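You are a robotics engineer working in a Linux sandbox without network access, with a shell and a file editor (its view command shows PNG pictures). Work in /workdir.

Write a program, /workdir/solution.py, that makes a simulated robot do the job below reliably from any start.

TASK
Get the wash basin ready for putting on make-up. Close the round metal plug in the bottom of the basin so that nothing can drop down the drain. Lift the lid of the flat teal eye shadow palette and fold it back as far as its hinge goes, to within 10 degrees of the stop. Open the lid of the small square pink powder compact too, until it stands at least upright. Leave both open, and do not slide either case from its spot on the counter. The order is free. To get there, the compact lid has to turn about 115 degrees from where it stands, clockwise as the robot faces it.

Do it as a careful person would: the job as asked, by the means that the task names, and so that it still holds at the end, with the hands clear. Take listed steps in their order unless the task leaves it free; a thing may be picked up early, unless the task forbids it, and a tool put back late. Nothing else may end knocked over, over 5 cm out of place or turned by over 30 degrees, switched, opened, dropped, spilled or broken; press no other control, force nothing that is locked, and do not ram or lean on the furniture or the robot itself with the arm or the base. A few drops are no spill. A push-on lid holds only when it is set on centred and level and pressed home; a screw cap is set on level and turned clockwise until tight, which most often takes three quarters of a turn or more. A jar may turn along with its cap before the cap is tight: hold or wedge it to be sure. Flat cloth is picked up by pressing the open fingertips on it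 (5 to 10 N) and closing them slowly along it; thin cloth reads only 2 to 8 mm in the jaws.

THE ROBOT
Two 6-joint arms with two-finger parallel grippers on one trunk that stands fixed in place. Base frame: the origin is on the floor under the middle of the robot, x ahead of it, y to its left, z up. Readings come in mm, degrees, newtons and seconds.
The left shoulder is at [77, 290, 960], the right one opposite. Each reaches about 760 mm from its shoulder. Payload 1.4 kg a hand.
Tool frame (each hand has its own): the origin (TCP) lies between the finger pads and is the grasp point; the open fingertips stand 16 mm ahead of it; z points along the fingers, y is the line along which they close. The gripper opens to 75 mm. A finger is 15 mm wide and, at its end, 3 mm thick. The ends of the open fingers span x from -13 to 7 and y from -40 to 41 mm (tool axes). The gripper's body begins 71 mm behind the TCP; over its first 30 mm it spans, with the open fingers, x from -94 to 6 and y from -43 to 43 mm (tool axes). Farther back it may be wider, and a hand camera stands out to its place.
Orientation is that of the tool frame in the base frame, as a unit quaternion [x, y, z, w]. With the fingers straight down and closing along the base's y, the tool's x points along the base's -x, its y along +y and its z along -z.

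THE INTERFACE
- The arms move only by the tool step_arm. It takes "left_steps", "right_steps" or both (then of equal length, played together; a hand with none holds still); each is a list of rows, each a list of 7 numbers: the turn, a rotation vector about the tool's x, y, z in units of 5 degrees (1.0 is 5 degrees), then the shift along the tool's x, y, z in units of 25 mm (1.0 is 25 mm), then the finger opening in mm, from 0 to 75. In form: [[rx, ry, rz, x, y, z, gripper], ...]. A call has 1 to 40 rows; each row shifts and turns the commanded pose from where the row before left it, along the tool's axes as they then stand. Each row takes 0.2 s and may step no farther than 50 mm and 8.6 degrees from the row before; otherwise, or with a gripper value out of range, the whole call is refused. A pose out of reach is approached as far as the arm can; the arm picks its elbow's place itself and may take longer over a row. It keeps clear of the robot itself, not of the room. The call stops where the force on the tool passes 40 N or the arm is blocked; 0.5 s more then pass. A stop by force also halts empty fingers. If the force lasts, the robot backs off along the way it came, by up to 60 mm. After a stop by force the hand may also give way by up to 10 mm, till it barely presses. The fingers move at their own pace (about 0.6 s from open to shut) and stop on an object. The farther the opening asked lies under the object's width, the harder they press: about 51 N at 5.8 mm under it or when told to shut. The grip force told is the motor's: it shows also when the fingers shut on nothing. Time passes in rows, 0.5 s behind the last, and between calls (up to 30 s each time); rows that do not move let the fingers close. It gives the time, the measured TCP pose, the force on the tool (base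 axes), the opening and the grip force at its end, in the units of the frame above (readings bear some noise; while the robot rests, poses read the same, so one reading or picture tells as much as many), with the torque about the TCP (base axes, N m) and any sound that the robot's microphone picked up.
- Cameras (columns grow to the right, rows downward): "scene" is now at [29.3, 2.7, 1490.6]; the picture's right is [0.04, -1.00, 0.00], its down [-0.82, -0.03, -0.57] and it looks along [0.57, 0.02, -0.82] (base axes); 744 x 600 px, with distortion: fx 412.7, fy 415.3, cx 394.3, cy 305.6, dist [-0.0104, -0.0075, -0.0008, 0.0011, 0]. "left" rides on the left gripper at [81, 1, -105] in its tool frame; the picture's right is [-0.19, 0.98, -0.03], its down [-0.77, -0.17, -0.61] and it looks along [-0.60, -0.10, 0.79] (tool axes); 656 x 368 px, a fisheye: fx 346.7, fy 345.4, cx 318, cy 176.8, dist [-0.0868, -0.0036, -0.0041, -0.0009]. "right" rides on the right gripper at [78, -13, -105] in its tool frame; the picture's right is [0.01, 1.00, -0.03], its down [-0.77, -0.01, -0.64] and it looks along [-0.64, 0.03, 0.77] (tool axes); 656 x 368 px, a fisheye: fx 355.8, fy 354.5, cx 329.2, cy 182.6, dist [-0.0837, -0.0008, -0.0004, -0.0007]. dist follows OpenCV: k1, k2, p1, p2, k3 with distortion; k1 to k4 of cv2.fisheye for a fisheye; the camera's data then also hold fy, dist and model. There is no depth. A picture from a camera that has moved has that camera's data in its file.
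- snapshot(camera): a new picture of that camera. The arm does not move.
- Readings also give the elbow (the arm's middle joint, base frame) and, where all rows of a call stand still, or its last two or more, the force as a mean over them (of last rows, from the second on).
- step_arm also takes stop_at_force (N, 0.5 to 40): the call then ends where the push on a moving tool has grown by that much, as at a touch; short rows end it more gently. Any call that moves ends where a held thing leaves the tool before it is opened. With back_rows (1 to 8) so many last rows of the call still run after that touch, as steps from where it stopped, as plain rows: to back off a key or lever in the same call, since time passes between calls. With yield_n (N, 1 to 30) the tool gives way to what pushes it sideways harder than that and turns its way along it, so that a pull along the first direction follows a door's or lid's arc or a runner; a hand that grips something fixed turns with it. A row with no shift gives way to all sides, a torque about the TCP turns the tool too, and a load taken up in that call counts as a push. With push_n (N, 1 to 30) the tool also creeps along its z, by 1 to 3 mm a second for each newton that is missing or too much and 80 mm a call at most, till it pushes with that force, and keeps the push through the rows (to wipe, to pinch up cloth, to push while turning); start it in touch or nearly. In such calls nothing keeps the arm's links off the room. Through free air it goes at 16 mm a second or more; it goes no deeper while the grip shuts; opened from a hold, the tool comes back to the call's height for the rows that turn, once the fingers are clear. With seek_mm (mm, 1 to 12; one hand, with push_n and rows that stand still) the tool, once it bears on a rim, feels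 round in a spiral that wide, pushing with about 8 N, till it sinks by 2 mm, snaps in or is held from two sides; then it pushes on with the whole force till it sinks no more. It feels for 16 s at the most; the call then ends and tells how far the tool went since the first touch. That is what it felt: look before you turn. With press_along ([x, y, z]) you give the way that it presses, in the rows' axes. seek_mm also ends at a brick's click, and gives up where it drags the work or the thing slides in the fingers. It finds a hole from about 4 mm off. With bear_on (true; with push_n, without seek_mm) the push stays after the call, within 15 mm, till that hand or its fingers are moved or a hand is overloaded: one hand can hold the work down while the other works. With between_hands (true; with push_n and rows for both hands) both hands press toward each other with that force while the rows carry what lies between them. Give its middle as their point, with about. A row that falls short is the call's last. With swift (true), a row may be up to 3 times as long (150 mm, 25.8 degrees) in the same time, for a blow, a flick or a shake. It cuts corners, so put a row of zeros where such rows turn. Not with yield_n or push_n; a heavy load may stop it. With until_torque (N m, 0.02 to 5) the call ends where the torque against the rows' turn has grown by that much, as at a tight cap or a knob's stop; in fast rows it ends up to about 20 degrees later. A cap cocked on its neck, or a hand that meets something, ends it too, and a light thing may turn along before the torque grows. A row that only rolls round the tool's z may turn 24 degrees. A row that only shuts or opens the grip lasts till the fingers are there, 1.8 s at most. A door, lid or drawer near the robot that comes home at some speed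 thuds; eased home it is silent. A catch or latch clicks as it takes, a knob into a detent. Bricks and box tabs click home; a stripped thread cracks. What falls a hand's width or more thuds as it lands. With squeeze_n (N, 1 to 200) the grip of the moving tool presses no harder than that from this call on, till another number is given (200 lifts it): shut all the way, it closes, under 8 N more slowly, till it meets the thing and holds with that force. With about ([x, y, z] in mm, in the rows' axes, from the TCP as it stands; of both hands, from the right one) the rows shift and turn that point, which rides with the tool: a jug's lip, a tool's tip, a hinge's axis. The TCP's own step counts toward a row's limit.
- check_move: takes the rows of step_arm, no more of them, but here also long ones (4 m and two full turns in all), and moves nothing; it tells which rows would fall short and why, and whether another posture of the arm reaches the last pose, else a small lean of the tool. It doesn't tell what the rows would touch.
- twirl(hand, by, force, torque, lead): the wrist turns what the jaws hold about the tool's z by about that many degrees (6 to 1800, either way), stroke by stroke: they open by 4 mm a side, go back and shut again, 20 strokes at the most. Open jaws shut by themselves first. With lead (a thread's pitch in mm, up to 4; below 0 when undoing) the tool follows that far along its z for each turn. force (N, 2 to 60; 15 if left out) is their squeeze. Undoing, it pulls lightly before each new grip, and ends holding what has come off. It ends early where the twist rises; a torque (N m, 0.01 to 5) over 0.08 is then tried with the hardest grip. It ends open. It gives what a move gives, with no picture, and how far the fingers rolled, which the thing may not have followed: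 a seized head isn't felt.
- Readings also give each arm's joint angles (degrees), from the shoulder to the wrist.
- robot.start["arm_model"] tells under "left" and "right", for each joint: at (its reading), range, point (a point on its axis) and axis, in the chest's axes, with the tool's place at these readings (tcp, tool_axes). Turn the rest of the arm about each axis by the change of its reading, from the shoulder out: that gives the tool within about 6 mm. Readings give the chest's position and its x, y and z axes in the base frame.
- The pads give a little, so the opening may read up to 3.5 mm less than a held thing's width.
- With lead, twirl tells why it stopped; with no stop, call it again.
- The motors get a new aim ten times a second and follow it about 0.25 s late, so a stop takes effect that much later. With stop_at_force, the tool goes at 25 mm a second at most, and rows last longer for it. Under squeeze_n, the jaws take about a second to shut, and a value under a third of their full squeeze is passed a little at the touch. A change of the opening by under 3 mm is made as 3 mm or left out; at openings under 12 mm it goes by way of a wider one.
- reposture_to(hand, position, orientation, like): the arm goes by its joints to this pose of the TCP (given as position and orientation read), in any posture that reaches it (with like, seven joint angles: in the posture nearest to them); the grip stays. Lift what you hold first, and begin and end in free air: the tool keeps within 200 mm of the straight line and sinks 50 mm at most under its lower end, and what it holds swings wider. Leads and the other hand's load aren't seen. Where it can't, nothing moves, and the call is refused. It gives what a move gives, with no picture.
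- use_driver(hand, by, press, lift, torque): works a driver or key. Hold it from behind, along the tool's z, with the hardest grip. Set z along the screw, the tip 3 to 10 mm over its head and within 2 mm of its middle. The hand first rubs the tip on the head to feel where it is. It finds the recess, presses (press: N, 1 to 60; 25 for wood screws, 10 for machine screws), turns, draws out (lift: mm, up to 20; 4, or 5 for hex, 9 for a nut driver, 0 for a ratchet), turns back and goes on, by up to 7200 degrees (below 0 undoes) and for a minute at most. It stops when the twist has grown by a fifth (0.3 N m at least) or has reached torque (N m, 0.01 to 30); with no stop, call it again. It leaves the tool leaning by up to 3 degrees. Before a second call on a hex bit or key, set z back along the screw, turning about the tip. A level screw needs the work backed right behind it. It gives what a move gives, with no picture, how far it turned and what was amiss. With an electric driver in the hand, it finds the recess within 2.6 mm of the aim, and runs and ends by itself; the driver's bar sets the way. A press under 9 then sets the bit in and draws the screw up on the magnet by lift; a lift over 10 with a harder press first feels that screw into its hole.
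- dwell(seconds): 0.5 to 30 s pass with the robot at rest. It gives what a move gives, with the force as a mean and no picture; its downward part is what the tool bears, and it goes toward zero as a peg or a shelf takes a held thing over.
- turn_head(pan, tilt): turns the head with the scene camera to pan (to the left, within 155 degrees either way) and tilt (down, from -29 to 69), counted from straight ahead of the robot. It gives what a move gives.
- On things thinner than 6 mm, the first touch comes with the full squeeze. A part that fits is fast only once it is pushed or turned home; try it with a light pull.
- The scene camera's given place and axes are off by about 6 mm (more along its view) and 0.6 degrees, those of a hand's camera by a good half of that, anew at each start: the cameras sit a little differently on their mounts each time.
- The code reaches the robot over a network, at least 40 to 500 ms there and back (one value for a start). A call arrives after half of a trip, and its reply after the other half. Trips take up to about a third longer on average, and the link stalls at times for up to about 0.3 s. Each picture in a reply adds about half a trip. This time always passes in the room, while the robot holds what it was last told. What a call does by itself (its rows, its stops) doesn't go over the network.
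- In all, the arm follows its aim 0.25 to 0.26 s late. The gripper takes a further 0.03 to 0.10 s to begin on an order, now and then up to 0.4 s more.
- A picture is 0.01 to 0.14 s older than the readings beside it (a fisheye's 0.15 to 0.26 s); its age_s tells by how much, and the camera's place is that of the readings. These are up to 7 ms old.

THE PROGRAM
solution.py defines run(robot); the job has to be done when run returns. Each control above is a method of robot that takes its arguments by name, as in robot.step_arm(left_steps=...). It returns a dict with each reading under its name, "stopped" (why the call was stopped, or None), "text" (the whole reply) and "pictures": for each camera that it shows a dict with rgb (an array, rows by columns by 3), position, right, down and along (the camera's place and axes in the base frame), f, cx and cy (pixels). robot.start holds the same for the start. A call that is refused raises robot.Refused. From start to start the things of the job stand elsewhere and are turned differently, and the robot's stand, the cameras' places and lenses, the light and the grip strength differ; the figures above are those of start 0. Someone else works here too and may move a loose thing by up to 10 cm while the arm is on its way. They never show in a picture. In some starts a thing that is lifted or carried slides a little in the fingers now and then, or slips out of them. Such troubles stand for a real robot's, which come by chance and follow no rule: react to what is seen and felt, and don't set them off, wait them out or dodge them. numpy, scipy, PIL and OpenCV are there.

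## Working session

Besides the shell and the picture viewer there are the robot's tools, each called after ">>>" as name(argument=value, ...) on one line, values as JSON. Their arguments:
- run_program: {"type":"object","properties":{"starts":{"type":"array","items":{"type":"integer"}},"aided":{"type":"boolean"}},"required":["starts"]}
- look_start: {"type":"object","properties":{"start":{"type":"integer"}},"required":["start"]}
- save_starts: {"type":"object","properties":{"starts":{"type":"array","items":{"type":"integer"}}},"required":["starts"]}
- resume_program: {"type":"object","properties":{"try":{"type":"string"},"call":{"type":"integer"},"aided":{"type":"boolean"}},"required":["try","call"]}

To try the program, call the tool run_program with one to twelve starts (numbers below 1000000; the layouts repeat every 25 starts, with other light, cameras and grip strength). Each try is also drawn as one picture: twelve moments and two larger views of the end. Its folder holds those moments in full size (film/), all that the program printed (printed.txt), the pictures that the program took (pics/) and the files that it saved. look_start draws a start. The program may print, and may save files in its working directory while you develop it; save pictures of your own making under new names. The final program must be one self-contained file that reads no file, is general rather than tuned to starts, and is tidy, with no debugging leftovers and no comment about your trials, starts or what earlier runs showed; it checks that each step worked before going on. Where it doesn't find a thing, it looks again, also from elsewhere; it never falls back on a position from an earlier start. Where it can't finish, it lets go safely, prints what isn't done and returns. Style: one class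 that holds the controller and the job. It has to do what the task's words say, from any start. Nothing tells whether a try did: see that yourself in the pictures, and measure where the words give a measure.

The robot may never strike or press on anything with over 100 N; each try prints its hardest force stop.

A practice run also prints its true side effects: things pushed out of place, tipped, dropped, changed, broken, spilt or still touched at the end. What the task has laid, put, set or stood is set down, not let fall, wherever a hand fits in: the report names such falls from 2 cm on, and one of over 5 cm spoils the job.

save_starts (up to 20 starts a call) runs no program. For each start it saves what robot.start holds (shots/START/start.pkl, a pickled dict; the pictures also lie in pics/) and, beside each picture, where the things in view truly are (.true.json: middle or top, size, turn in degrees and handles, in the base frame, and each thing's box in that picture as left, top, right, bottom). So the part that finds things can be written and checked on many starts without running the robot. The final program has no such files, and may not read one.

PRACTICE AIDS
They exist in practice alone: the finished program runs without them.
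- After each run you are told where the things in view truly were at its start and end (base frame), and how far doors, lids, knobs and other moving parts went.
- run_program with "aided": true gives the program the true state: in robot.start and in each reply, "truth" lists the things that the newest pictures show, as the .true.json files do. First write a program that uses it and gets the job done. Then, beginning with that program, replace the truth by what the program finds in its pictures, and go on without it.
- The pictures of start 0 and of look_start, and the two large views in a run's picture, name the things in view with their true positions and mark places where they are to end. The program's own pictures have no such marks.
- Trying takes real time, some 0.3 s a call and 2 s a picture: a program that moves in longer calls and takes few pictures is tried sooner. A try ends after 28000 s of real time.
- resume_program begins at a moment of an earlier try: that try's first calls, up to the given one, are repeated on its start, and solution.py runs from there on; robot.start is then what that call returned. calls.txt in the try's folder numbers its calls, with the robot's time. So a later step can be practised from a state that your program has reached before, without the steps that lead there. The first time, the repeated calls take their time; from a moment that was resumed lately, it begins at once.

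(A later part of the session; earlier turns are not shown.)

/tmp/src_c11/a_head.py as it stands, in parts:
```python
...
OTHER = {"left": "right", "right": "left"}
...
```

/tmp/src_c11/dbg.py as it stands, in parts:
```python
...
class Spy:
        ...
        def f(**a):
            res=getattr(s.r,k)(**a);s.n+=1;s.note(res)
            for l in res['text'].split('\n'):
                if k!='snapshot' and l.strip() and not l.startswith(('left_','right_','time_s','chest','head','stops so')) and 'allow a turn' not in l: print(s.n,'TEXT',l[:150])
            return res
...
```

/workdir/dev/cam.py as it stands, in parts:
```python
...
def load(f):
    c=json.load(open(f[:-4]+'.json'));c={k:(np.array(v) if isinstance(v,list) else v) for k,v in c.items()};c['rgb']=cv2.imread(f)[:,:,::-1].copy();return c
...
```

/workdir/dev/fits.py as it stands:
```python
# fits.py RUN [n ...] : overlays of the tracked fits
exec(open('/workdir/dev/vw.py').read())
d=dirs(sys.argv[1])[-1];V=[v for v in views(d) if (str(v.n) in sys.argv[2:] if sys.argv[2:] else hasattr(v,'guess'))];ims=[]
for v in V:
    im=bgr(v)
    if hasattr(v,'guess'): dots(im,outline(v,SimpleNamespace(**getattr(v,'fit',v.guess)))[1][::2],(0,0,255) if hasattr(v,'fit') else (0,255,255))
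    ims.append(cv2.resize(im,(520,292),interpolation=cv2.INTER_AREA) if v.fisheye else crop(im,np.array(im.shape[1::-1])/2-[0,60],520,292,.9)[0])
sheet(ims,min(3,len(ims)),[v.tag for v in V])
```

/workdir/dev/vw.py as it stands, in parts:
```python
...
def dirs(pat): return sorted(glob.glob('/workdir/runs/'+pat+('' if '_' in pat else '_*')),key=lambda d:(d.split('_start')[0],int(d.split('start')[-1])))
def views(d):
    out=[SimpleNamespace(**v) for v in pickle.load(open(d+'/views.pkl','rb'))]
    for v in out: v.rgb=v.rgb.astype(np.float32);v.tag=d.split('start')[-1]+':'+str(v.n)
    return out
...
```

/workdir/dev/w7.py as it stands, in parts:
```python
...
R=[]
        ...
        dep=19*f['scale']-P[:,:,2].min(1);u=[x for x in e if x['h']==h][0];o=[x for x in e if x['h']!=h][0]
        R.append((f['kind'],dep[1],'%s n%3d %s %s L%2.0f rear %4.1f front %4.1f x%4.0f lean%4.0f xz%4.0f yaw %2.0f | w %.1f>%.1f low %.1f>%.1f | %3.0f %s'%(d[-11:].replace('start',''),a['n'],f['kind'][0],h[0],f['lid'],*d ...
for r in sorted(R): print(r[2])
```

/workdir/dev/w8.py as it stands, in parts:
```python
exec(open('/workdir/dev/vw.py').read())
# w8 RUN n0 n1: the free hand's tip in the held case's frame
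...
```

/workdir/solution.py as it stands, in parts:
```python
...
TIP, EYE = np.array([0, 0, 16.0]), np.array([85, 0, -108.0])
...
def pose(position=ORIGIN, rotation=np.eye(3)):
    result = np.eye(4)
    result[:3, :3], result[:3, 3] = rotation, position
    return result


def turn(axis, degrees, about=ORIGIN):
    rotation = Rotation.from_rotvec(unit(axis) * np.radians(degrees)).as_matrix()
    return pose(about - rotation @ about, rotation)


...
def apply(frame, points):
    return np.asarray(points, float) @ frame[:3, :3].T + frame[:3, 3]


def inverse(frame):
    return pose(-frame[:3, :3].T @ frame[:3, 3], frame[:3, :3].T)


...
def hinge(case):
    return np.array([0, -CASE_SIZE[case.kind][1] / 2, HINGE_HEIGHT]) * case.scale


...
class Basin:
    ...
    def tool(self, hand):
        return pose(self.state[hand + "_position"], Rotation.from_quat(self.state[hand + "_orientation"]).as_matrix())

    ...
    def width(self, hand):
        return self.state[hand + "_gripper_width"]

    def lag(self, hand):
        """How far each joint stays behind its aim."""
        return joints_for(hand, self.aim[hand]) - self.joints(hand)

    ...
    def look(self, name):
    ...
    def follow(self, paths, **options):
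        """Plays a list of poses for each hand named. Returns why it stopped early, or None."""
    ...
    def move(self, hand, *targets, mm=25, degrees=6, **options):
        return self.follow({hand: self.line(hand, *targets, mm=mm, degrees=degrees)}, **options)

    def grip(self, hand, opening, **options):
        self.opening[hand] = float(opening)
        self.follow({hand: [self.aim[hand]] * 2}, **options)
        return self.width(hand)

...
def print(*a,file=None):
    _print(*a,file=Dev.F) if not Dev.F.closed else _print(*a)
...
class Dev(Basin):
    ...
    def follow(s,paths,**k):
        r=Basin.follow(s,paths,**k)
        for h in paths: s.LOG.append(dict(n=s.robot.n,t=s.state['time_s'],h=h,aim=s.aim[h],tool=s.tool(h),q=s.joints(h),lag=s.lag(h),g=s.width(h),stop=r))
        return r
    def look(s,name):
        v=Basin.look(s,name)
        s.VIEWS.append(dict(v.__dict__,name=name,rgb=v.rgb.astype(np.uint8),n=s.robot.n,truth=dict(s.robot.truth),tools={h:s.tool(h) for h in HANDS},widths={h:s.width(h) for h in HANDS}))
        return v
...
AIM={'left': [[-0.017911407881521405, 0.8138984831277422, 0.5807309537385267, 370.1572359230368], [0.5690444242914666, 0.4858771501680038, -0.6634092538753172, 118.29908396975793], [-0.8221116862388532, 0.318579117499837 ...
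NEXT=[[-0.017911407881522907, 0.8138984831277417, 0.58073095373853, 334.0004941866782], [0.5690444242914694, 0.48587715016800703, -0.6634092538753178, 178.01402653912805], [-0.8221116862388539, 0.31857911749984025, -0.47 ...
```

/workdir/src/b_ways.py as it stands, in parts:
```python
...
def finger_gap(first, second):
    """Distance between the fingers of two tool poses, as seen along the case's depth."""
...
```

>>> resume_program(try="083_start46", call=232, aided=true)

```text
start 46: the program ran to its end; ended at 389 s after 17 calls; force stops 0; side effects: palette tipped; palette was pushed out of place; palette is still touched; palette/lid is still touched; picture: runs/084_start46/film.png
truly, at the start (base frame, mm): basin stopper middle [555.0, 357.0, 699.0], slid to 14.0 (shut 0.0, open 14.0); compact lid middle [491.0, 619.0, 813.0], turned to -0.0 degrees (shut 0.0, open 115.0); compact lid middle [351.0, 160.0, 811.0], turned to -0.0 degrees (shut 0.0, open 115.0); powder compact middle [350.0, 160.0, 802.0], turned 10.0 degrees; tip-out tray middle [358.0, 416.0, 663.0], turned to -0.0 degrees (shut 0.0, open 40.0); eye shadow palette middle [491.0, 618.0, 804.0], turned 122.0 degrees; soap pump middle [660.0, 174.0, 971.0], slid to -0.0 (shut 0.0, open 12.0); fan switch middle [370.0, 707.0, 1192.0], turned to -0.0 degrees (shut 0.0, open 50.0); soap bottle middle [659.0, 166.0, 874.0], turned -125.0 degrees; bathroom light switch middle [318.0, 712.0, 1201.0], turned to 50.0 degrees (shut 0.0, open 50.0); hot basin tap middle [710.0, 369.0, 845.0], turned to 0.0 degrees (shut 0.0, open 120.0); cold basin tap middle [700.0, 260.0, 845.0], turned to 0.0 degrees (shut 0.0, open 120.0); drain lift rod middle [722.0, 313.0, 868.0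], slid to -0.0 (shut 0.0, open 20.0); small rubber duck middle [700.0, 189.0, 1057.0], turned -126.0 degrees
truly, at the end (base frame, mm): basin stopper middle [555.0, 357.0, 685.0], slid to 0.0 (shut 0.0, open 14.0); compact lid middle [390.0, 100.0, 1042.0], turned to 24.0 degrees (shut 0.0, open 115.0); compact lid middle [343.0, 212.0, 832.0], turned to 115.0 degrees (shut 0.0, open 115.0); eye shadow palette middle [384.0, 79.0, 1031.0], turned 59.0 degrees; powder compact middle [349.0, 171.0, 802.0], turned 9.0 degrees; soap pump middle [660.0, 174.0, 971.0], slid to -0.0 (shut 0.0, open 12.0); bath soap box middle [704.0, 122.0, 1053.0], turned -96.0 degrees; soap bottle middle [659.0, 166.0, 874.0], turned -125.0 degrees; small rubber duck middle [700.0, 189.0, 1057.0], turned -126.0 degrees; toothbrush middle [734.0, 222.0, 1128.0], turned -6.0 degrees; cold basin tap middle [700.0, 260.0, 845.0], turned to 0.0 degrees (shut 0.0, open 120.0); drain lift rod middle [722.0, 313.0, 888.0], slid to 20.0 (shut 0.0, open 20.0)
truly, parts that move: basin stopper slides from 0 (shut) to 14 (open) mm: 14 at the start, 0 to 14 on the way, 0 at the end; compact lid turns from 0 (shut) to 115 (open) degrees: -0 at the start, -0 to -0 on the way, -0 at the end; compact lid turns from 0 (shut) to 115 (open) degrees: -0 at the start, -0 to -0 on the way, -0 at the end; tip-out tray turns from 0 (shut) to 40 (open) degrees: -0 at the start, -0 to -0 on the way, -0 at the end; soap pump slides from 0 (shut) to 12 (open) mm: -0 at the start, -0 to -0 on the way, -0 at the end; fan switch turns from 0 (shut) to 50 (open) degrees: -0 at the start, -0 to -0 on the way, -0 at the end; bathroom light switch turns from 0 (shut) to 50 (open) degrees: 50 at the start, 50 to 50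 on the way, 50 at the end; hot basin tap turns from 0 (shut) to 120 (open) degrees: 0 at the start, 0 to 0 on the way, 0 at the end
```

```bash
cd /workdir && cat runs/084*/track.txt; python dev/fits.py 084 1 3 7
```

```text
held 63.2 [ 0.  0. -0.] 68.6
open 27.6 [-1.3  0.5  0.2] 74.9
out 26.7 [-3.5  1.6 -2.7] 74.9
out 25.9 [-5.3  2.6 -5.9] 74.9
out 25.3 [-4.9  3.4 -9.3] 74.9
out 24.9 [ -3.    3.2 -12.8] 74.9
out 24.6 [ -1.1   3.5 -16. ] 74.9
out 24.3 [ -0.2   3.3 -18. ] 74.9
end 24.1 [ 22.5   2.4 -62.5] 74.9
```

View /workdir/dev/t.png

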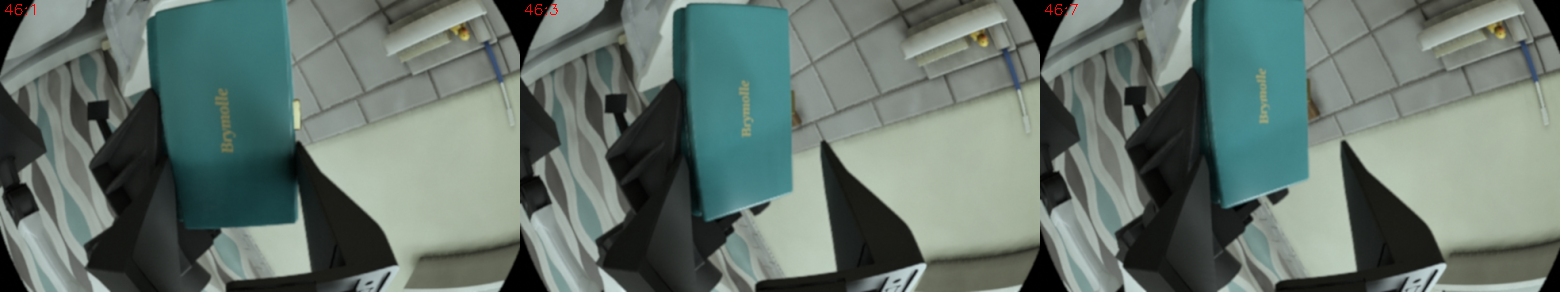

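```bash
cd /workdir && cat > dev/j11.py <<'P'
def job(b):
    h='left';b.aim.update({k:np.array(v) for k,v in AIM.items()});b.opening.update(left=0.,right=0.)
    def see(t):
        b.look(h);T=b.robot.truth['plid'];print(t,T['now'],T['pivot'],apply(inverse(t0)@b.tool(h),TIP)-TIP,(apply(b.tool('right'),TIP)-r0)@t0[:3,:3],b.width(h),b.lag(h),b.lag('right'))
    t0=b.tool(h);r0=apply(b.tool('right'),TIP);see('held')
    b.move(h,b.aim[h]@pose(-6*Y));see('shifted')
    b.grip(h,75);see('open')
    d=(np.array(NEXT)-AIM[h])[:3,3]
    for i in range(4): b.move(h,pose(d/20)@b.aim[h]);see('out')
    b.move(h,np.array(NEXT)@pose(-6*Y),mm=10);see('end')
P
tail -2 solution.py > /tmp/aim.txt; src/mk j11; cat /tmp/aim.txt >> solution.py
```

```text
undefined: {'NEXT', 'AIM'} unused: {'time'}
```

>>> resume_program(try="083_start46", call=232, aided=true)

```text
start 46: the program ran to its end; ended at 389 s after 15 calls; force stops 0; side effects: palette tipped; palette was pushed out of place; palette is still touched; palette/lid is still touched; picture: runs/085_start46/film.png
truly, at the start (base frame, mm): basin stopper middle [555.0, 357.0, 699.0], slid to 14.0 (shut 0.0, open 14.0); compact lid middle [491.0, 619.0, 813.0], turned to -0.0 degrees (shut 0.0, open 115.0); compact lid middle [351.0, 160.0, 811.0], turned to -0.0 degrees (shut 0.0, open 115.0); powder compact middle [350.0, 160.0, 802.0], turned 10.0 degrees; tip-out tray middle [358.0, 416.0, 663.0], turned to -0.0 degrees (shut 0.0, open 40.0); eye shadow palette middle [491.0, 618.0, 804.0], turned 122.0 degrees; soap pump middle [660.0, 174.0, 971.0], slid to -0.0 (shut 0.0, open 12.0); fan switch middle [370.0, 707.0, 1192.0], turned to -0.0 degrees (shut 0.0, open 50.0); soap bottle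 middle [659.0, 166.0, 874.0], turned -125.0 degrees; bathroom light switch middle [318.0, 712.0, 1201.0], turned to 50.0 degrees (shut 0.0, open 50.0); hot basin tap middle [710.0, 369.0, 845.0], turned to 0.0 degrees (shut 0.0, open 120.0); cold basin tap middle [700.0, 260.0, 845.0], turned to 0.0 degrees (shut 0.0, open 120.0); drain lift rod middle [722.0, 313.0, 868.0], slid to -0.0 (shut 0.0, open 20.0); small rubber duck middle [700.0, 189.0, 1057.0], turned -126.0 degrees
truly, at the end (base frame, mm): basin stopper middle [555.0, 357.0, 685.0], slid to 0.0 (shut 0.0, open 14.0); compact lid middle [388.0, 101.0, 1042.0], turned to 25.4 degrees (shut 0.0, open 115.0); compact lid middle [343.0, 212.0, 832.0], turned to 115.0 degrees (shut 0.0, open 115.0); eye shadow palette middle [383.0, 80.0, 1031.0], turned 59.0 degrees; powder compact middle [349.0, 171.0, 802.0], turned 9.0 degrees; soap pump middle [660.0, 174.0, 971.0], slid to -0.0 (shut 0.0, open 12.0); bath soap box middle [704.0, 122.0, 1053.0], turned -96.0 degrees; soap bottle middle [659.0, 166.0, 874.0], turned -125.0 degrees; small rubber duck middle [700.0, 189.0, 1057.0], turned -126.0 degrees; toothbrush middle [734.0, 222.0, 1128.0], turned -6.0 degrees; cold basin tap middle [700.0, 260.0, 845.0], turned to 0.0 degrees (shut 0.0, open 120.0); drain lift rod middle [722.0, 313.0, 888.0], slid to 20.0 (shut 0.0, open 20.0)
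truly, parts that move: basin stopper slides from 0 (shut) to 14 (open) mm: 14 at the start, 0 to 14 on the way, 0 at the end; compact lid turns from 0 (shut) to 115 (open) degrees: -0 at the start, -0 to -0 on the way, -0 at the end; compact lid turns from 0 (shut) to 115 (open) degrees: -0 at the start, -0 to -0 on the way, -0 at the end; tip-out tray turns from 0 (shut) to 40 (open) degrees: -0 at the start, -0 to -0 on the way, -0 at the end; soap pump slides from 0 (shut) to 12 (open) mm: -0 at the start, -0 to -0 on the way, -0 at the end; fan switch turns from 0 (shut) to 50 (open) degrees: -0 at the start, -0 to -0 on the way, -0 at the end; bathroom light switch turns from 0 (shut) to 50 (open) degrees: 50 at the start, 50 to 50 on the way, 50 at the end; hot basin tap turns from 0 (shut) to 120 (open) degrees: 0 at the start, 0 to 0 on the way, 0 at the end
```

```bash
cd /workdir && cat runs/085*/track.txt; grep -n "" runs/083_start42/track.txt | sed -n '/SETTING (0, 65/,+62p' | cut -c1-130
```

```text
held 63.2 [354.0, 101.0, 1035.0] [ 0.  0. -0.] [0. 0. 0.] 68.6 [ 0.5 -0.4 -0.5 -0.2  0.5  2.6] [ 0.5 -1.1  1.3 -1.7  1.2 -1.5]
shifted 64.6 [354.0, 101.0, 1035.0] [ 0.5 -0.6 -0.6] [ 0.1 -0.1 -0.1] 68.6 [ 1.1 -0.4 -0.4  0.3 -0.   2.4] [ 0.5 -1.1  1.3 -1.7  1.2 -1.5]
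open 29.0 [355.0, 101.0, 1033.0] [-0.8 -3.9  0.1] [0.5 0.1 1.6] 74.9 [ 0.4 -0.4 -0.4  0.3 -0.5  0.9] [ 0.4 -1.1  1.2 -1.8  0.7 -0.1]
out 28.1 [355.0, 101.0, 1033.0] [-4.7 -3.6 -3.3] [0.5 0.1 1.5] 74.9 [ 0.2 -0.3 -0.2  0.8 -0.3  0.3] [ 0.4 -1.1  1.1 -1.7  0.7 -0.2]
out 27.3 [355.0, 101.0, 1033.0] [-6.4 -2.8 -6.1] [0.5 0.1 1.5] 74.9 [ 0.1 -0.3  0.   1.2 -0.1  0.1] [ 0.4 -1.1  1.1 -1.7  0.7 -0.2]
out 26.6 [355.0, 101.0, 1033.0] [-4.3 -2.4 -9.7] [0.6 0.1 1.4] 74.9 [ 0.3 -0.2 -0.2  1.5  0.1 -0.2] [ 0.4 -1.1  1.2 -1.7  0.6 -0.2]
out 26.1 [355.0, 101.0, 1033.0] [ -4.   -2.9 -12.9] [0.6 0.1 1.4] 74.9 [ 0.1 -0.1 -0.1  1.5 -0.1 -0.4] [ 0.4 -1.1  1.2 -1.7  0.6 -0.2]
end 25.4 [354.0, 101.0, 1033.0] [ 21.3  -3.9 -62.1] [0.6 0.1 1.4] 74.9 [-0.3 -0.  -0.4  1.8 -0.4 -0.7] [ 0.4 -1.1  1.2 -1.7  0.6 -0.2]
18:SETTING (0, 65, -1) 119 18
19:73 r sup 0.90 k1.044 L0 [4.2 1.2 7.7] y [ 0 57 -1] 60.8 -0.0
20:75 r sup 0.86 k1.044 L0 [4.5 1.  7.6] y [ 0 57 -2] 60.8 -0.0
21:TAKE compact left [-18.  -0.   7.] [29.2  1.2 95.6] score 32.0
22:77 l sup 0.94 k1.044 L0 [-11.    5.  -52.5] y [-3 57  2] 74.8 -0.0
23:80 l sup 0.93 k1.044 L0 [-14.1  -1.3 -52.4] y [-1 57  0] 74.8 -0.0
24:83 l sup 0.89 k1.044 L0 [-11.5   0.1 -31.9] y [ 0 57  1] 74.8 -0.0
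25:85 l sup 0.88 k1.044 L0 [-17.7   1.5 -16.8] y [ 0 57  0] 74.8 -0.0
26:87 l sup 0.83 k1.044 L0 [-16.1  -0.4   4.9] y [ 0 57 -3] 74.8 -0.0
27:90 l sup 0.78 k1.044 L0 [-16.3  -0.5   5.6] y [-1 57 -4] 57.2 -0.0
28:93 l sup 0.91 k1.044 L0 [-16.1  -0.6   5.6] y [-1 57 -6] 57.2 -0.0
29:96 l sup 0.90 k1.044 L0 [-16.2  -0.6   4.4] y [-1 57 -6] 57.2 -0.0
30:TAKE compact right [ 0.   2.2 15.2] [ 55.9  -2.9 -82.9] score 36.0
31:98 r sup 0.97 k1.044 L0 [-23.5   6.5  70.1] y [ 3 57 -3] 74.8 -0.0
32:100 r sup 0.93 k1.044 L0 [-11.9  -0.5  69.6] y [ 2 57 -2] 74.8 -0.0
33:102 r sup 0.93 k1.044 L0 [-3.4  3.8 53.7] y [ 0 57 -2] 74.8 -0.0
34:106 r sup 0.87 k1.044 L0 [ 0.5  2.2 37.8] y [-1 57 -3] 74.8 -0.0
35:109 r sup 0.91 k1.044 L0 [-0.7  2.  16. ] y [-1 57 -2] 74.8 -0.0
36:112 r sup 0.88 k1.044 L0 [ 0.2  2.1 16. ] y [-1 57 -2] 60.8 0.0
37:113 TEXT stopped in row 4 (left hand): the held thing left the tool; the commanded pose is now the measured one
38:Trying again, as the compact has slipped from a hand.
39:116 r sup 0.61 k1.044 L60 [  0.1 -16.4  40.6] y [-1 31 48] 60.8 0.0
40:119 r sup 0.67 k1.044 L59 [ -0.  -16.5  40.8] y [-1 31 48] 60.8 0.0
41:TAKE compact left [-18.  -0.   7.] [29.2  1.2 95.6] score 38.0
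42:121 l sup 0.59 k1.044 L58 [-20.9  35.1 -83.8] y [-3 57  5] 75.0 0.0
43:123 l sup 0.36 k1.044 L58 [-13.1   3.7 -52.7] y [ 0 57  2] 75.0 0.0
44:125 l sup 0.26 k1.044 L58 [ -8.5   2.7 -34.1] y [ 1 57  2] 75.0 0.0
45:129 l sup 0.53 k1.044 L57 [-19.9   3.7 -20.7] y [ 0 57  1] 75.0 0.0
46:133 l sup 0.47 k1.044 L57 [-19.    6.9 -19.9] y [-1 57  1] 74.8 0.0
47:137 l sup 0.49 k1.044 L57 [-17.8  11.8  -9. ] y [-2 57  0] 74.6 0.0
48:141 l sup 0.47 k1.044 L56 [-16.9  18.1 -12.8] y [-1 57 -1] 74.4 0.0
49:145 l sup 0.69 k1.044 L55 [-17.1  18.5 -16.3] y [-2 57 -1] 74.4 0.0
50:149 l sup 0.65 k1.044 L55 [-16.3  18.9 -17.6] y [-2 57 -2] 74.2 0.0
51:153 l sup 0.50 k1.044 L55 [-11.4  19.3 -12.5] y [-3 57 -3] 74.2 0.0
52:154 TEXT left hand out of reach, approached as far as the arm can: row 6 (row 6: the arm would meet the other arm; short by 3.0
53:Trying again, as the left arm is in something's way.
54:157 r sup 0.66 k1.044 L59 [ -0.  -16.3  40.6] y [ 0 30 49] 60.8 0.0
55:160 r sup 0.65 k1.044 L58 [  0.1 -15.7  40.3] y [-1 29 49] 60.8 0.0
56:TAKE compact left [-18.  -0.   7.] [29.2  1.2 95.6] score 38.0
57:162 l sup 0.57 k1.044 L56 [-17.5  29.4 -92.2] y [-1 57  5] 75.0 0.0
58:164 l sup 0.28 k1.044 L56 [ -3.    0.2 -59.4] y [ 0 57  2] 75.0 0.0
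59:166 l sup 0.50 k1.044 L55 [-21.8   2.4 -31.2] y [ 0 57  1] 75.0 0.0
60:170 l sup 0.44 k1.044 L55 [-20.7   5.4 -24.7] y [-1 57  1] 74.8 0.0
61:174 l sup 0.48 k1.044 L54 [-19.8   7.8 -22.9] y [-2 57  1] 74.8 0.0
62:178 l sup 0.47 k1.044 L54 [-17.3  10.6 -10.9] y [-2 57  0] 74.6 0.0
63:182 l sup 0.39 k1.044 L53 [-17.4   9.  -10.4] y [ 1 57  0] 74.8 0.0
64:186 l sup 0.64 k1.044 L53 [-10.2   3.6 -10. ] y [-1 57  0] 74.8 0.0
65:190 l sup 0.68 k1.044 L53 [ -9.6   5.1 -11.7] y [-1 57  1] 74.6 0.0
66:194 l sup 0.61 k1.044 L53 [ -9.5   5.3 -15. ] y [ 0 57  0] 74.4 0.0
67:198 l sup 0.62 k1.044 L52 [-10.6   5.7 -18.5] y [ 0 57 -1] 74.6 0.0
68:202 l sup 0.63 k1.044 L52 [-10.5   7.7 -18.7] y [-1 57 -1] 74.4 0.0
69:206 l sup 0.56 k1.044 L51 [ -9.8  10.2 -17.2] y [-2 57 -1] 74.2 0.0
70:210 l sup 0.62 k1.044 L51 [-10.8  10.8 -26.9] y [-1 57 -2] 74.2 0.0
71:214 l sup 0.66 k1.044 L51 [-11.5  12.1 -28.5] y [-1 57 -3] 74.2 0.0
72:218 l sup 0.62 k1.044 L51 [-12.1  13.4 -28.3] y [-1 57 -2] 74.2 0.0
73:222 l sup 0.61 k1.044 L51 [-11.9  15.1 -30.6] y [-1 57 -3] 74.2 0.0
74:223 TEXT left hand out of reach, approached as far as the arm can: row 8 (row 8: the arm would meet the other arm; short by 8.0
75:Trying again, as the left arm is in something's way.
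76:226 r sup 0.65 k1.044 L59 [  0.1 -16.2  40.5] y [-1 29 50] 60.8 0.0
77:229 r sup 0.65 k1.044 L59 [  0.  -16.5  40.6] y [-1 29 50] 60.8 0.0
78:TAKE compact left [-18.  -0.   7.] [29.2  1.2 95.6] score 38.0
79:231 l sup 0.55 k1.044 L53 [  7.7  43.7 -90.1] y [ 0 57  5] 75.0 0.0
80:233 l sup 0.38 k1.044 L53 [-15.7   2.3 -54.8] y [-1 57  1] 75.0 0.0
```

```bash
cd /workdir && cat > dev/j11.py <<'P'
def job(b):
    h='left';b.aim.update({k:np.array(v) for k,v in AIM.items()});b.opening.update(left=0.,right=0.)
    def see(t):
        b.look(h);T=b.robot.truth['plid'];print(t,b.state['time_s'],T['now'],apply(inverse(t0)@b.tool(h),TIP)-TIP,b.width(h),b.state['left_finger_force'],b.lag(h)[5].round(1))
    t0=b.tool(h);see('held')
    b.state.update(b.robot.dwell(seconds=4));see('dwelt')
    b.opening[h]=75.;b.follow({h:[b.aim[h]]})
    for i in range(6): see('open')
    b.state.update(b.robot.dwell(seconds=2));see('dwelt')
    b.state.update(b.robot.dwell(seconds=4));see('dwelt')
P
src/mk j11; cat /tmp/aim.txt >> solution.py
```

```text
undefined: {'AIM'} unused: {'time'}
```

>>> resume_program(try="083_start46", call=232, aided=true)

```text
start 46: the program ran to its end; ended at 395 s after 14 calls; force stops 0; side effects: palette tipped; palette was pushed out of place; palette is still touched; palette/lid is still touched; picture: runs/086_start46/film.png
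truly, at the start (base frame, mm): basin stopper middle [555.0, 357.0, 699.0], slid to 14.0 (shut 0.0, open 14.0); compact lid middle [491.0, 619.0, 813.0], turned to -0.0 degrees (shut 0.0, open 115.0); compact lid middle [351.0, 160.0, 811.0], turned to -0.0 degrees (shut 0.0, open 115.0); powder compact middle [350.0, 160.0, 802.0], turned 10.0 degrees; tip-out tray middle [358.0, 416.0, 663.0], turned to -0.0 degrees (shut 0.0, open 40.0); eye shadow palette middle [491.0, 618.0, 804.0], turned 122.0 degrees; soap pump middle [660.0, 174.0, 971.0], slid to -0.0 (shut 0.0, open 12.0); fan switch middle [370.0, 707.0, 1192.0], turned to -0.0 degrees (shut 0.0, open 50.0); soap bottle middle [659.0, 166.0, 874.0], turned -125.0 degrees; bathroom light switch middle [318.0, 712.0, 1201.0], turned to 50.0 degrees (shut 0.0, open 50.0); hot basin tap middle [710.0, 369.0, 845.0], turned to 0.0 degrees (shut 0.0, open 120.0); cold basin tap middle [700.0, 260.0, 845.0], turned to 0.0 degrees (shut 0.0, open 120.0); drain lift rod middle [722.0, 313.0, 868.0], slid to -0.0 (shut 0.0, open 20.0); small rubber duck middle [700.0, 189.0, 1057.0], turned -126.0 degrees
truly, at the end (base frame, mm): basin stopper middle [555.0, 357.0, 685.0], slid to 0.0 (shut 0.0, open 14.0); compact lid middle [390.0, 101.0, 1042.0], turned to 25.6 degrees (shut 0.0, open 115.0); compact lid middle [343.0, 212.0, 832.0], turned to 115.0 degrees (shut 0.0, open 115.0); eye shadow palette middle [384.0, 79.0, 1031.0], turned 59.0 degrees; powder compact middle [349.0, 171.0, 802.0], turned 9.0 degrees; soap pump middle [660.0, 174.0, 971.0], slid to -0.0 (shut 0.0, open 12.0); bath soap box middle [704.0, 122.0, 1053.0], turned -96.0 degrees; soap bottle middle [659.0, 166.0, 874.0], turned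 -125.0 degrees; small rubber duck middle [700.0, 189.0, 1057.0], turned -126.0 degrees; toothbrush middle [734.0, 222.0, 1128.0], turned -6.0 degrees; cold basin tap middle [700.0, 260.0, 845.0], turned to 0.0 degrees (shut 0.0, open 120.0); drain lift rod middle [722.0, 313.0, 888.0], slid to 20.0 (shut 0.0, open 20.0)
truly, parts that move: basin stopper slides from 0 (shut) to 14 (open) mm: 14 at the start, 0 to 14 on the way, 0 at the end; compact lid turns from 0 (shut) to 115 (open) degrees: -0 at the start, -0 to -0 on the way, -0 at the end; compact lid turns from 0 (shut) to 115 (open) degrees: -0 at the start, -0 to -0 on the way, -0 at the end; tip-out tray turns from 0 (shut) to 40 (open) degrees: -0 at the start, -0 to -0 on the way, -0 at the end; soap pump slides from 0 (shut) to 12 (open) mm: -0 at the start, -0 to -0 on the way, -0 at the end; fan switch turns from 0 (shut) to 50 (open) degrees: -0 at the start, -0 to -0 on the way, -0 at the end; bathroom light switch turns from 0 (shut) to 50 (open) degrees: 50 at the start, 50 to 50 on the way, 50 at the end; hot basin tap turns from 0 (shut) to 120 (open) degrees: 0 at the start, 0 to 0 on the way, 0 at the end
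```

```bash
cd /workdir && cat runs/086*/track.txt
```

```text
held 380.2 63.2 [ 0.  0. -0.] 68.6 57.2 2.6
dwelt 384.9 63.3 [ 0.  0. -0.] 68.6 56.8 2.6
open 386.1 30.1 [-0.8  0.1  0. ] 74.9 0.1 0.3
open 386.1 29.9 [-0.8  0.1  0. ] 74.9 0.1 0.3
open 386.1 29.8 [-0.8  0.1  0. ] 74.9 0.1 0.3
open 386.1 29.6 [-0.8  0.1  0. ] 74.9 0.1 0.3
open 386.1 29.4 [-0.8  0.1  0. ] 74.9 0.1 0.3
open 386.1 29.3 [-0.8  0.1  0. ] 74.9 0.1 0.3
dwelt 389.8 27.2 [-1.3  0.4  0.1] 74.9 0.2 0.2
dwelt 394.5 25.6 [-1.3  0.4  0.1] 74.9 0.0 0.2
```

```bash
cd /workdir && python - <<'P'
s=open('dev/w7.py').read()
s=s[:s.index("        R.append")]+'''        c=inverse(a['tools'][OTHER[h]])@f['frame'];up=(o['tool']@c)[2,:3];th=np.radians(66)
        now=[v['truth'][f['kind'][0]+'lid']['now'] for v in V if v['n']>a['n']][:6]
        R.append((now[0],'%s n%3d %s up %s open-torque %5.2f lag6 %4.1f %4.1f'%(d[-11:].replace('start',''),a['n'],f['kind'][0],(up*100).round(),up[1]*np.sin(th)-up[2]*np.cos(th),u['lag'][5],o['lag'][5])+str(now)))
for r in sorted(R): print(r[1])
'''
open('dev/w9.py','w').write(s)
P
python dev/w9.py 078 083
```

```text
078_11 n100 c up [82. 32. 48.] open-torque  0.09 lag6  0.9 -0.3[18.4, 17.9, 17.8, 17.8, 17.6, 17.6]
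078_11 n133 c up [91. 26. 31.] open-torque  0.11 lag6  0.7 -1.0[23.8, 21.2, 21.1, 21.1, 21.0, 20.9]
083_41 n400 p up [-46. -81. -37.] open-torque -0.59 lag6 -1.8  0.5[23.8, 16.3, 15.5, 15.4, 15.3, 15.2]
083_46 n231 p up [90. -2. 43.] open-torque -0.19 lag6  2.6 -1.5[25.7, 23.9, 23.9, 23.9, 23.0, 22.9]
083_46 n270 p up [88. -1. 47.] open-torque -0.20 lag6  0.2  0.2[26.3, 23.3, 23.2, 23.2, 23.0, 23.0]
083_46 n312 p up [ 92. -10.  37.] open-torque -0.24 lag6  0.5 -0.2[27.0, 24.6, 24.6, 24.6, 23.1, 22.7]
083_46 n349 p up [ 91. -15.  39.] open-torque -0.29 lag6 -0.8  1.1[27.0, 24.5, 24.4, 24.4, 24.4, 24.4]
083_46 n418 p up [91. -8. 41.] open-torque -0.25 lag6  1.2 -0.1[28.8, 25.6, 25.6, 25.6, 24.7, 24.6]
078_18 n429 p up [-14. -93. -35.] open-torque -0.70 lag6 -1.7  0.8[43.1, 43.0, 43.0, 42.9, 42.9, 42.8]
/078_3 n359 p up [-26. -75. -61.] open-torque -0.43 lag6 -2.8  0.9[52.0, 52.0, 52.0, 51.9, 51.8, 51.7]
078_11 n356 p up [-29. -83. -48.] open-torque -0.56 lag6 -1.6 -0.8[52.7, 52.6, 52.6, 52.5, 52.5, 52.4]
/078_3 n102 c up [  0. -86. -51.] open-torque -0.58 lag6 -0.1 -0.0[52.9, 52.9, 53.0, 53.0, 53.0, 53.0]
083_44 n243 p up [-29. -79. -53.] open-torque -0.51 lag6 -3.4  0.3[53.5, 53.4, 53.3, 53.3, 53.3, 53.2]
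/078_5 n473 p up [-36. -87. -35.] open-torque -0.65 lag6 -1.0  0.5[56.4, 56.2, 55.4, 54.9, 54.7, 54.6]
083_47 n273 p up [-48. -82. -30.] open-torque -0.63 lag6 -1.8 -0.8[57.3, 57.3, 57.2, 57.2, 57.2, 57.1]
078_11 n165 c up [76. 47. 45.] open-torque  0.25 lag6  0.9 -0.2[57.6, 56.9, 56.6, 56.2, 56.1, 55.9]
083_28 n327 p up [ -4. -81. -58.] open-torque -0.51 lag6 -1.8 -0.2[58.3, 58.2, 58.2, 58.2, 58.1, 58.1]
083_47 n112 c up [-82.  53.  24.] open-torque  0.38 lag6 -0.4  0.4[58.4, 58.5, 58.5, 58.5, 58.5, 58.5]
083_42 n598 p up [-43. -87. -25.] open-torque -0.69 lag6 -0.2 -0.1[58.6, 54.9, 54.3, 53.9, 53.7, 53.5]
/078_5 n113 c up [-28. -91. -30.] open-torque -0.71 lag6 -0.1 -0.0[58.7, 58.7, 58.6, 58.6, 58.6, 58.5]
083_28 n108 c up [-91.  17.  37.] open-torque  0.00 lag6 -1.0  0.6[58.7, 58.7, 58.7, 58.8, 58.8, 58.8]
083_44 n100 c up [84. 38. 38.] open-torque  0.19 lag6 -0.6  0.4[59.1, 59.2, 59.2, 59.2, 59.2, 59.3]
083_46 n462 p up [ 92. -19.  34.] open-torque -0.32 lag6  0.5  0.4[59.1, 59.0, 58.9, 58.9, 58.9, 58.9]
/078_4 n104 c up [88. 26. 40.] open-torque  0.08 lag6 -0.1  0.2[59.2, 59.3, 59.3, 59.3, 59.3, 59.3]
078_18 n103 c up [85. 21. 48.] open-torque  0.00 lag6  0.9 -0.3[59.3, 59.3, 59.3, 59.3, 59.4, 59.4]
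083_41 n166 c up [72. 51. 47.] open-torque  0.27 lag6 -0.8  0.4[59.5, 59.6, 59.6, 59.6, 59.6, 59.7]
083_37 n138 c up [77. 34. 53.] open-torque  0.10 lag6  1.3 -0.7[60.0, 60.1, 60.1, 60.1, 60.1, 60.1]
083_73 n126 c up [ 32. -87. -38.] open-torque -0.64 lag6 -0.5 -1.4[60.5, 60.4, 60.4, 60.4, 60.4, 60.3]
078_20 n110 c up [64. 57. 52.] open-torque  0.31 lag6 -0.2  0.1[61.4, 61.3, 61.3, 61.3, 61.3, 61.3]
083_46 n101 c up [88. 25. 41.] open-torque  0.06 lag6  0.5  0.1[61.9, 61.9, 61.9, 61.9, 61.9, 61.9]
078_20 n437 p up [-45. -82. -36.] open-torque -0.60 lag6 -0.9 -0.8[63.3, 63.3, 63.2, 63.1, 63.1, 63.1]
083_37 n277 p up [100.   2.   7.] open-torque -0.01 lag6  2.2 -0.5[65.4, 65.5, 65.5, 65.5, 65.6, 65.6]
/078_4 n337 p up [-22. -93. -31.] open-torque -0.72 lag6  1.3 -1.1[69.2, 69.1, 69.0, 69.0, 69.0, 68.9]
```

```bash
cd /workdir && cat > dev/j11.py <<'P'
def job(b):
    h='left';b.aim.update({k:np.array(v) for k,v in AIM.items()});b.opening.update(left=0.,right=0.)
    def see(t):
        b.look(h);T=b.robot.truth['plid'];print(t,b.state['time_s'],T['now'],b.width(h),b.width('right'))
    see('held');ax=np.array([0.955,0,-0.3]);p=np.array([0,-35,15.])
    a=b.aim[h];b.follow({h:[a@turn(ax,d,p) for d in (-8,-16,-8,0,0)]});see('swung')
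    b.grip(h,75);see('open')
    b.state.update(b.robot.dwell(seconds=4));see('dwelt')
P
python - <<'P'
exec(open('/workdir/dev/vw.py').read())
a=[v for v in pickle.load(open(dirs('083_start46')[0]+'/views.pkl','rb')) if v['n']==231][0]
c=SimpleNamespace(**a['fit']);T=inverse(a['tools']['left'])@c.frame
s=open('/workdir/dev/j11.py').read().replace('[0.955,0,-0.3]',str(T[:3,0].tolist())).replace('[0,-35,15.]',str(apply(T,hinge(c)).tolist()));open('/workdir/dev/j11.py','w').write(s)
P
src/mk j11; cat /tmp/aim.txt >> solution.py
```

```text
undefined: {'AIM'} unused: {'time'}
```

>>> resume_program(try="083_start46", call=232, aided=true)

```text
start 46: the program ran to its end; ended at 388 s after 7 calls; force stops 0; side effects: palette tipped; palette was pushed out of place; palette is still touched; palette/lid is still touched; picture: runs/087_start46/film.png
truly, at the start (base frame, mm): basin stopper middle [555.0, 357.0, 699.0], slid to 14.0 (shut 0.0, open 14.0); compact lid middle [491.0, 619.0, 813.0], turned to -0.0 degrees (shut 0.0, open 115.0); compact lid middle [351.0, 160.0, 811.0], turned to -0.0 degrees (shut 0.0, open 115.0); powder compact middle [350.0, 160.0, 802.0], turned 10.0 degrees; tip-out tray middle [358.0, 416.0, 663.0], turned to -0.0 degrees (shut 0.0, open 40.0); eye shadow palette middle [491.0, 618.0, 804.0], turned 122.0 degrees; soap pump middle [660.0, 174.0, 971.0], slid to -0.0 (shut 0.0, open 12.0); fan switch middle [370.0, 707.0, 1192.0], turned to -0.0 degrees (shut 0.0, open 50.0); soap bottle middle [659.0, 166.0, 874.0], turned -125.0 degrees; bathroom light switch middle [318.0, 712.0, 1201.0], turned to 50.0 degrees (shut 0.0, open 50.0); hot basin tap middle [710.0, 369.0, 845.0], turned to 0.0 degrees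 (shut 0.0, open 120.0); cold basin tap middle [700.0, 260.0, 845.0], turned to 0.0 degrees (shut 0.0, open 120.0); drain lift rod middle [722.0, 313.0, 868.0], slid to -0.0 (shut 0.0, open 20.0); small rubber duck middle [700.0, 189.0, 1057.0], turned -126.0 degrees
truly, at the end (base frame, mm): basin stopper middle [555.0, 357.0, 685.0], slid to 0.0 (shut 0.0, open 14.0); compact lid middle [389.0, 102.0, 1043.0], turned to 27.4 degrees (shut 0.0, open 115.0); compact lid middle [343.0, 212.0, 832.0], turned to 115.0 degrees (shut 0.0, open 115.0); eye shadow palette middle [383.0, 79.0, 1032.0], turned 59.0 degrees; powder compact middle [349.0, 171.0, 802.0], turned 9.0 degrees; soap pump middle [660.0, 174.0, 971.0], slid to -0.0 (shut 0.0, open 12.0); bath soap box middle [704.0, 122.0, 1053.0], turned -96.0 degrees; soap bottle middle [659.0, 166.0, 874.0], turned -125.0 degrees; small rubber duck middle [700.0, 189.0, 1057.0], turned -126.0 degrees; toothbrush middle [734.0, 222.0, 1128.0], turned -6.0 degrees; cold basin tap middle [700.0, 260.0, 845.0], turned to 0.0 degrees (shut 0.0, open 120.0); drain lift rod middle [722.0, 313.0, 888.0], slid to 20.0 (shut 0.0, open 20.0)
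truly, parts that move: basin stopper slides from 0 (shut) to 14 (open) mm: 14 at the start, 0 to 14 on the way, 0 at the end; compact lid turns from 0 (shut) to 115 (open) degrees: -0 at the start, -0 to -0 on the way, -0 at the end; compact lid turns from 0 (shut) to 115 (open) degrees: -0 at the start, -0 to -0 on the way, -0 at the end; tip-out tray turns from 0 (shut) to 40 (open) degrees: -0 at the start, -0 to -0 on the way, -0 at the end; soap pump slides from 0 (shut) to 12 (open) mm: -0 at the start, -0 to -0 on the way, -0 at the end; fan switch turns from 0 (shut) to 50 (open) degrees: -0 at the start, -0 to -0 on the way, -0 at the end; bathroom light switch turns from 0 (shut) to 50 (open) degrees: 50 at the start, 50 to 50 on the way, 50 at the end; hot basin tap turns from 0 (shut) to 120 (open) degrees: 0 at the start, 0 to 0 on the way, 0 at the end
```

```bash
cd /workdir && cat runs/087*/track.txt; cat > dev/w10.py <<'P'
s=open('/workdir/dev/w7.py').read()
s=s[:s.index("        R.append")]+'''        lo=[v for v in V if v['n']<a['n'] and v['name']==OTHER[h]][-1];B=inverse(lo['fit']['frame'])@lo['tools'][OTHER[h]];B2=inverse(f['frame'])@a['tools'][OTHER[h]]
        w=lo['widths'][OTHER[h]]/2;P=apply(B,[[x,s*w,16] for s in(-1,1) for x in(-5,6)]).reshape(2,2,3);P=P[np.argsort(P[:,0,1])];bd=P[:,:,2].max(1)
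        R.append((f['kind'],bd.min(),'%s n%3d %s base rear %4.1f front %4.1f x%4.0f lean%4.0f xz%4.0f yaw%3.0f| lid %4.1f %4.1f gap %4.1f | %.1f %.1f %s'%(d[-11:].replace('start',''),a['n'],f['kind'][0],*bd,apply(B,TIP)[0],np.degrees(np.arcsin(B[0,2])),100*B[2,0],np.degrees(B[0,1]*B[1,1]),*dep,finger_gap(T,B),u['g'],o['g'],(u['stop'] or '')[:28])))
for r in sorted(R):
    if r[0]=='compact' or r[1]<5 or 'row' in r[2] or 'held' in r[2]: print(r[2])
'''
exec(s)
P
python dev/w10.py 070 078 083
```

```text
held 380.2 63.2 68.6 68.9
swung 382.0 64.3 68.6 68.9
open 383.3 30.0 74.9 68.9
dwelt 388.1 27.5 74.9 68.9
/078_5 n113 c base rear  2.2 front  6.5 x -18 lean  30 xz -49 yaw -0| lid  7.4  9.1 gap 14.5 | 58.7 56.4 
070_12 n287 c base rear  7.3 front  3.9 x -23 lean -18 xz -30 yaw -1| lid  6.8  8.2 gap 15.8 | 53.8 51.7 
078_18 n103 c base rear 10.1 front  4.2 x  18 lean -36 xz -58 yaw  0| lid  7.1  8.7 gap 10.7 | 55.1 52.8 
083_37 n138 c base rear  6.1 front  5.5 x  18 lean -24 xz -40 yaw  1| lid  5.1  4.5 gap 13.5 | 54.1 51.2 
083_73 n126 c base rear  6.6 front  5.5 x  20 lean -19 xz -33 yaw -2| lid  5.8  7.7 gap 12.0 | 58.0 55.4 
070_14 n195 c base rear  7.7 front  5.6 x -19 lean  35 xz -58 yaw -0| lid  7.2  8.7 gap  7.7 | 56.1 53.6 
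083_44 n100 c base rear  5.7 front  7.1 x -17 lean -32 xz -54 yaw -0| lid  4.3  7.2 gap 10.1 | 54.0 51.1 
083_41 n166 c base rear  6.3 front 12.4 x -19 lean -32 xz -53 yaw -0| lid  7.2  9.4 gap  6.5 | 56.0 53.5 
/078_3 n102 c base rear  8.6 front  6.4 x -22 lean -17 xz  30 yaw -1| lid  7.5  9.0 gap 15.0 | 60.2 57.6 
/078_4 n104 c base rear  8.4 front  6.9 x -17 lean -33 xz -54 yaw  0| lid  5.5  8.6 gap  8.3 | 54.0 51.8 
083_47 n112 c base rear  9.6 front  7.9 x -22 lean  19 xz -33 yaw -1| lid  5.2  9.7 gap  8.8 | 59.0 55.9 
083_46 n101 c base rear 12.4 front  8.0 x -17 lean -33 xz -55 yaw  0| lid  5.1  6.6 gap  7.1 | 55.6 53.5 
070_10 n109 c base rear  8.2 front 10.7 x -15 lean -30 xz -49 yaw  0| lid  6.8  9.3 gap  7.2 | 56.2 54.0 
070_15 n106 c base rear  8.6 front 10.8 x -17 lean -32 xz -52 yaw -0| lid  7.5  9.7 gap  7.1 | 59.1 56.5 
078_20 n110 c base rear 11.6 front  9.0 x -16 lean -34 xz -56 yaw  1| lid  6.2  9.1 gap  2.4 | 52.5 50.0 
/070_0 n163 c base rear  9.3 front  9.5 x -18 lean -34 xz -56 yaw -0| lid  7.6  8.7 gap  7.7 | 61.2 58.1 
078_11 n133 c base rear  9.4 front 10.5 x -19 lean -29 xz -48 yaw -0| lid  6.0 -10.4 gap 15.0 | 52.7 50.6 
078_11 n165 c base rear  9.5 front 12.4 x -19 lean -28 xz -47 yaw -0| lid  6.1 -12.6 gap 15.2 | 52.7 50.4 
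083_28 n108 c base rear 10.9 front 11.3 x -20 lean  40 xz -64 yaw  1| lid  4.7 11.4 gap 10.1 | 60.2 57.5 
078_11 n100 c base rear 12.3 front 12.5 x -19 lean -27 xz -45 yaw -0| lid  2.0  6.5 gap  7.5 | 52.6 50.6 
083_42 n598 p base rear  1.6 front  5.9 x  19 lean  34 xz -56 yaw -1| lid  7.2 -4.3 gap 23.5 | 69.4 70.0 
083_46 n312 p base rear  4.3 front  7.5 x -18 lean -34 xz -57 yaw -1| lid  8.9 -18.5 gap 26.6 | 68.9 68.9 
070_13 n457 p base rear  4.4 front  7.6 x  13 lean  32 xz -53 yaw -0| lid  9.5  7.0 gap 14.7 | 70.6 70.8 
070_15 n305 p base rear  4.5 front  6.0 x -12 lean  17 xz -30 yaw  1| lid  9.0  7.6 gap 10.6 | 66.6 67.3 
078_18 n429 p base rear  6.3 front  5.0 x -18 lean  35 xz -57 yaw -1| lid 14.5 14.8 gap 28.0 | 72.5 73.1 
```

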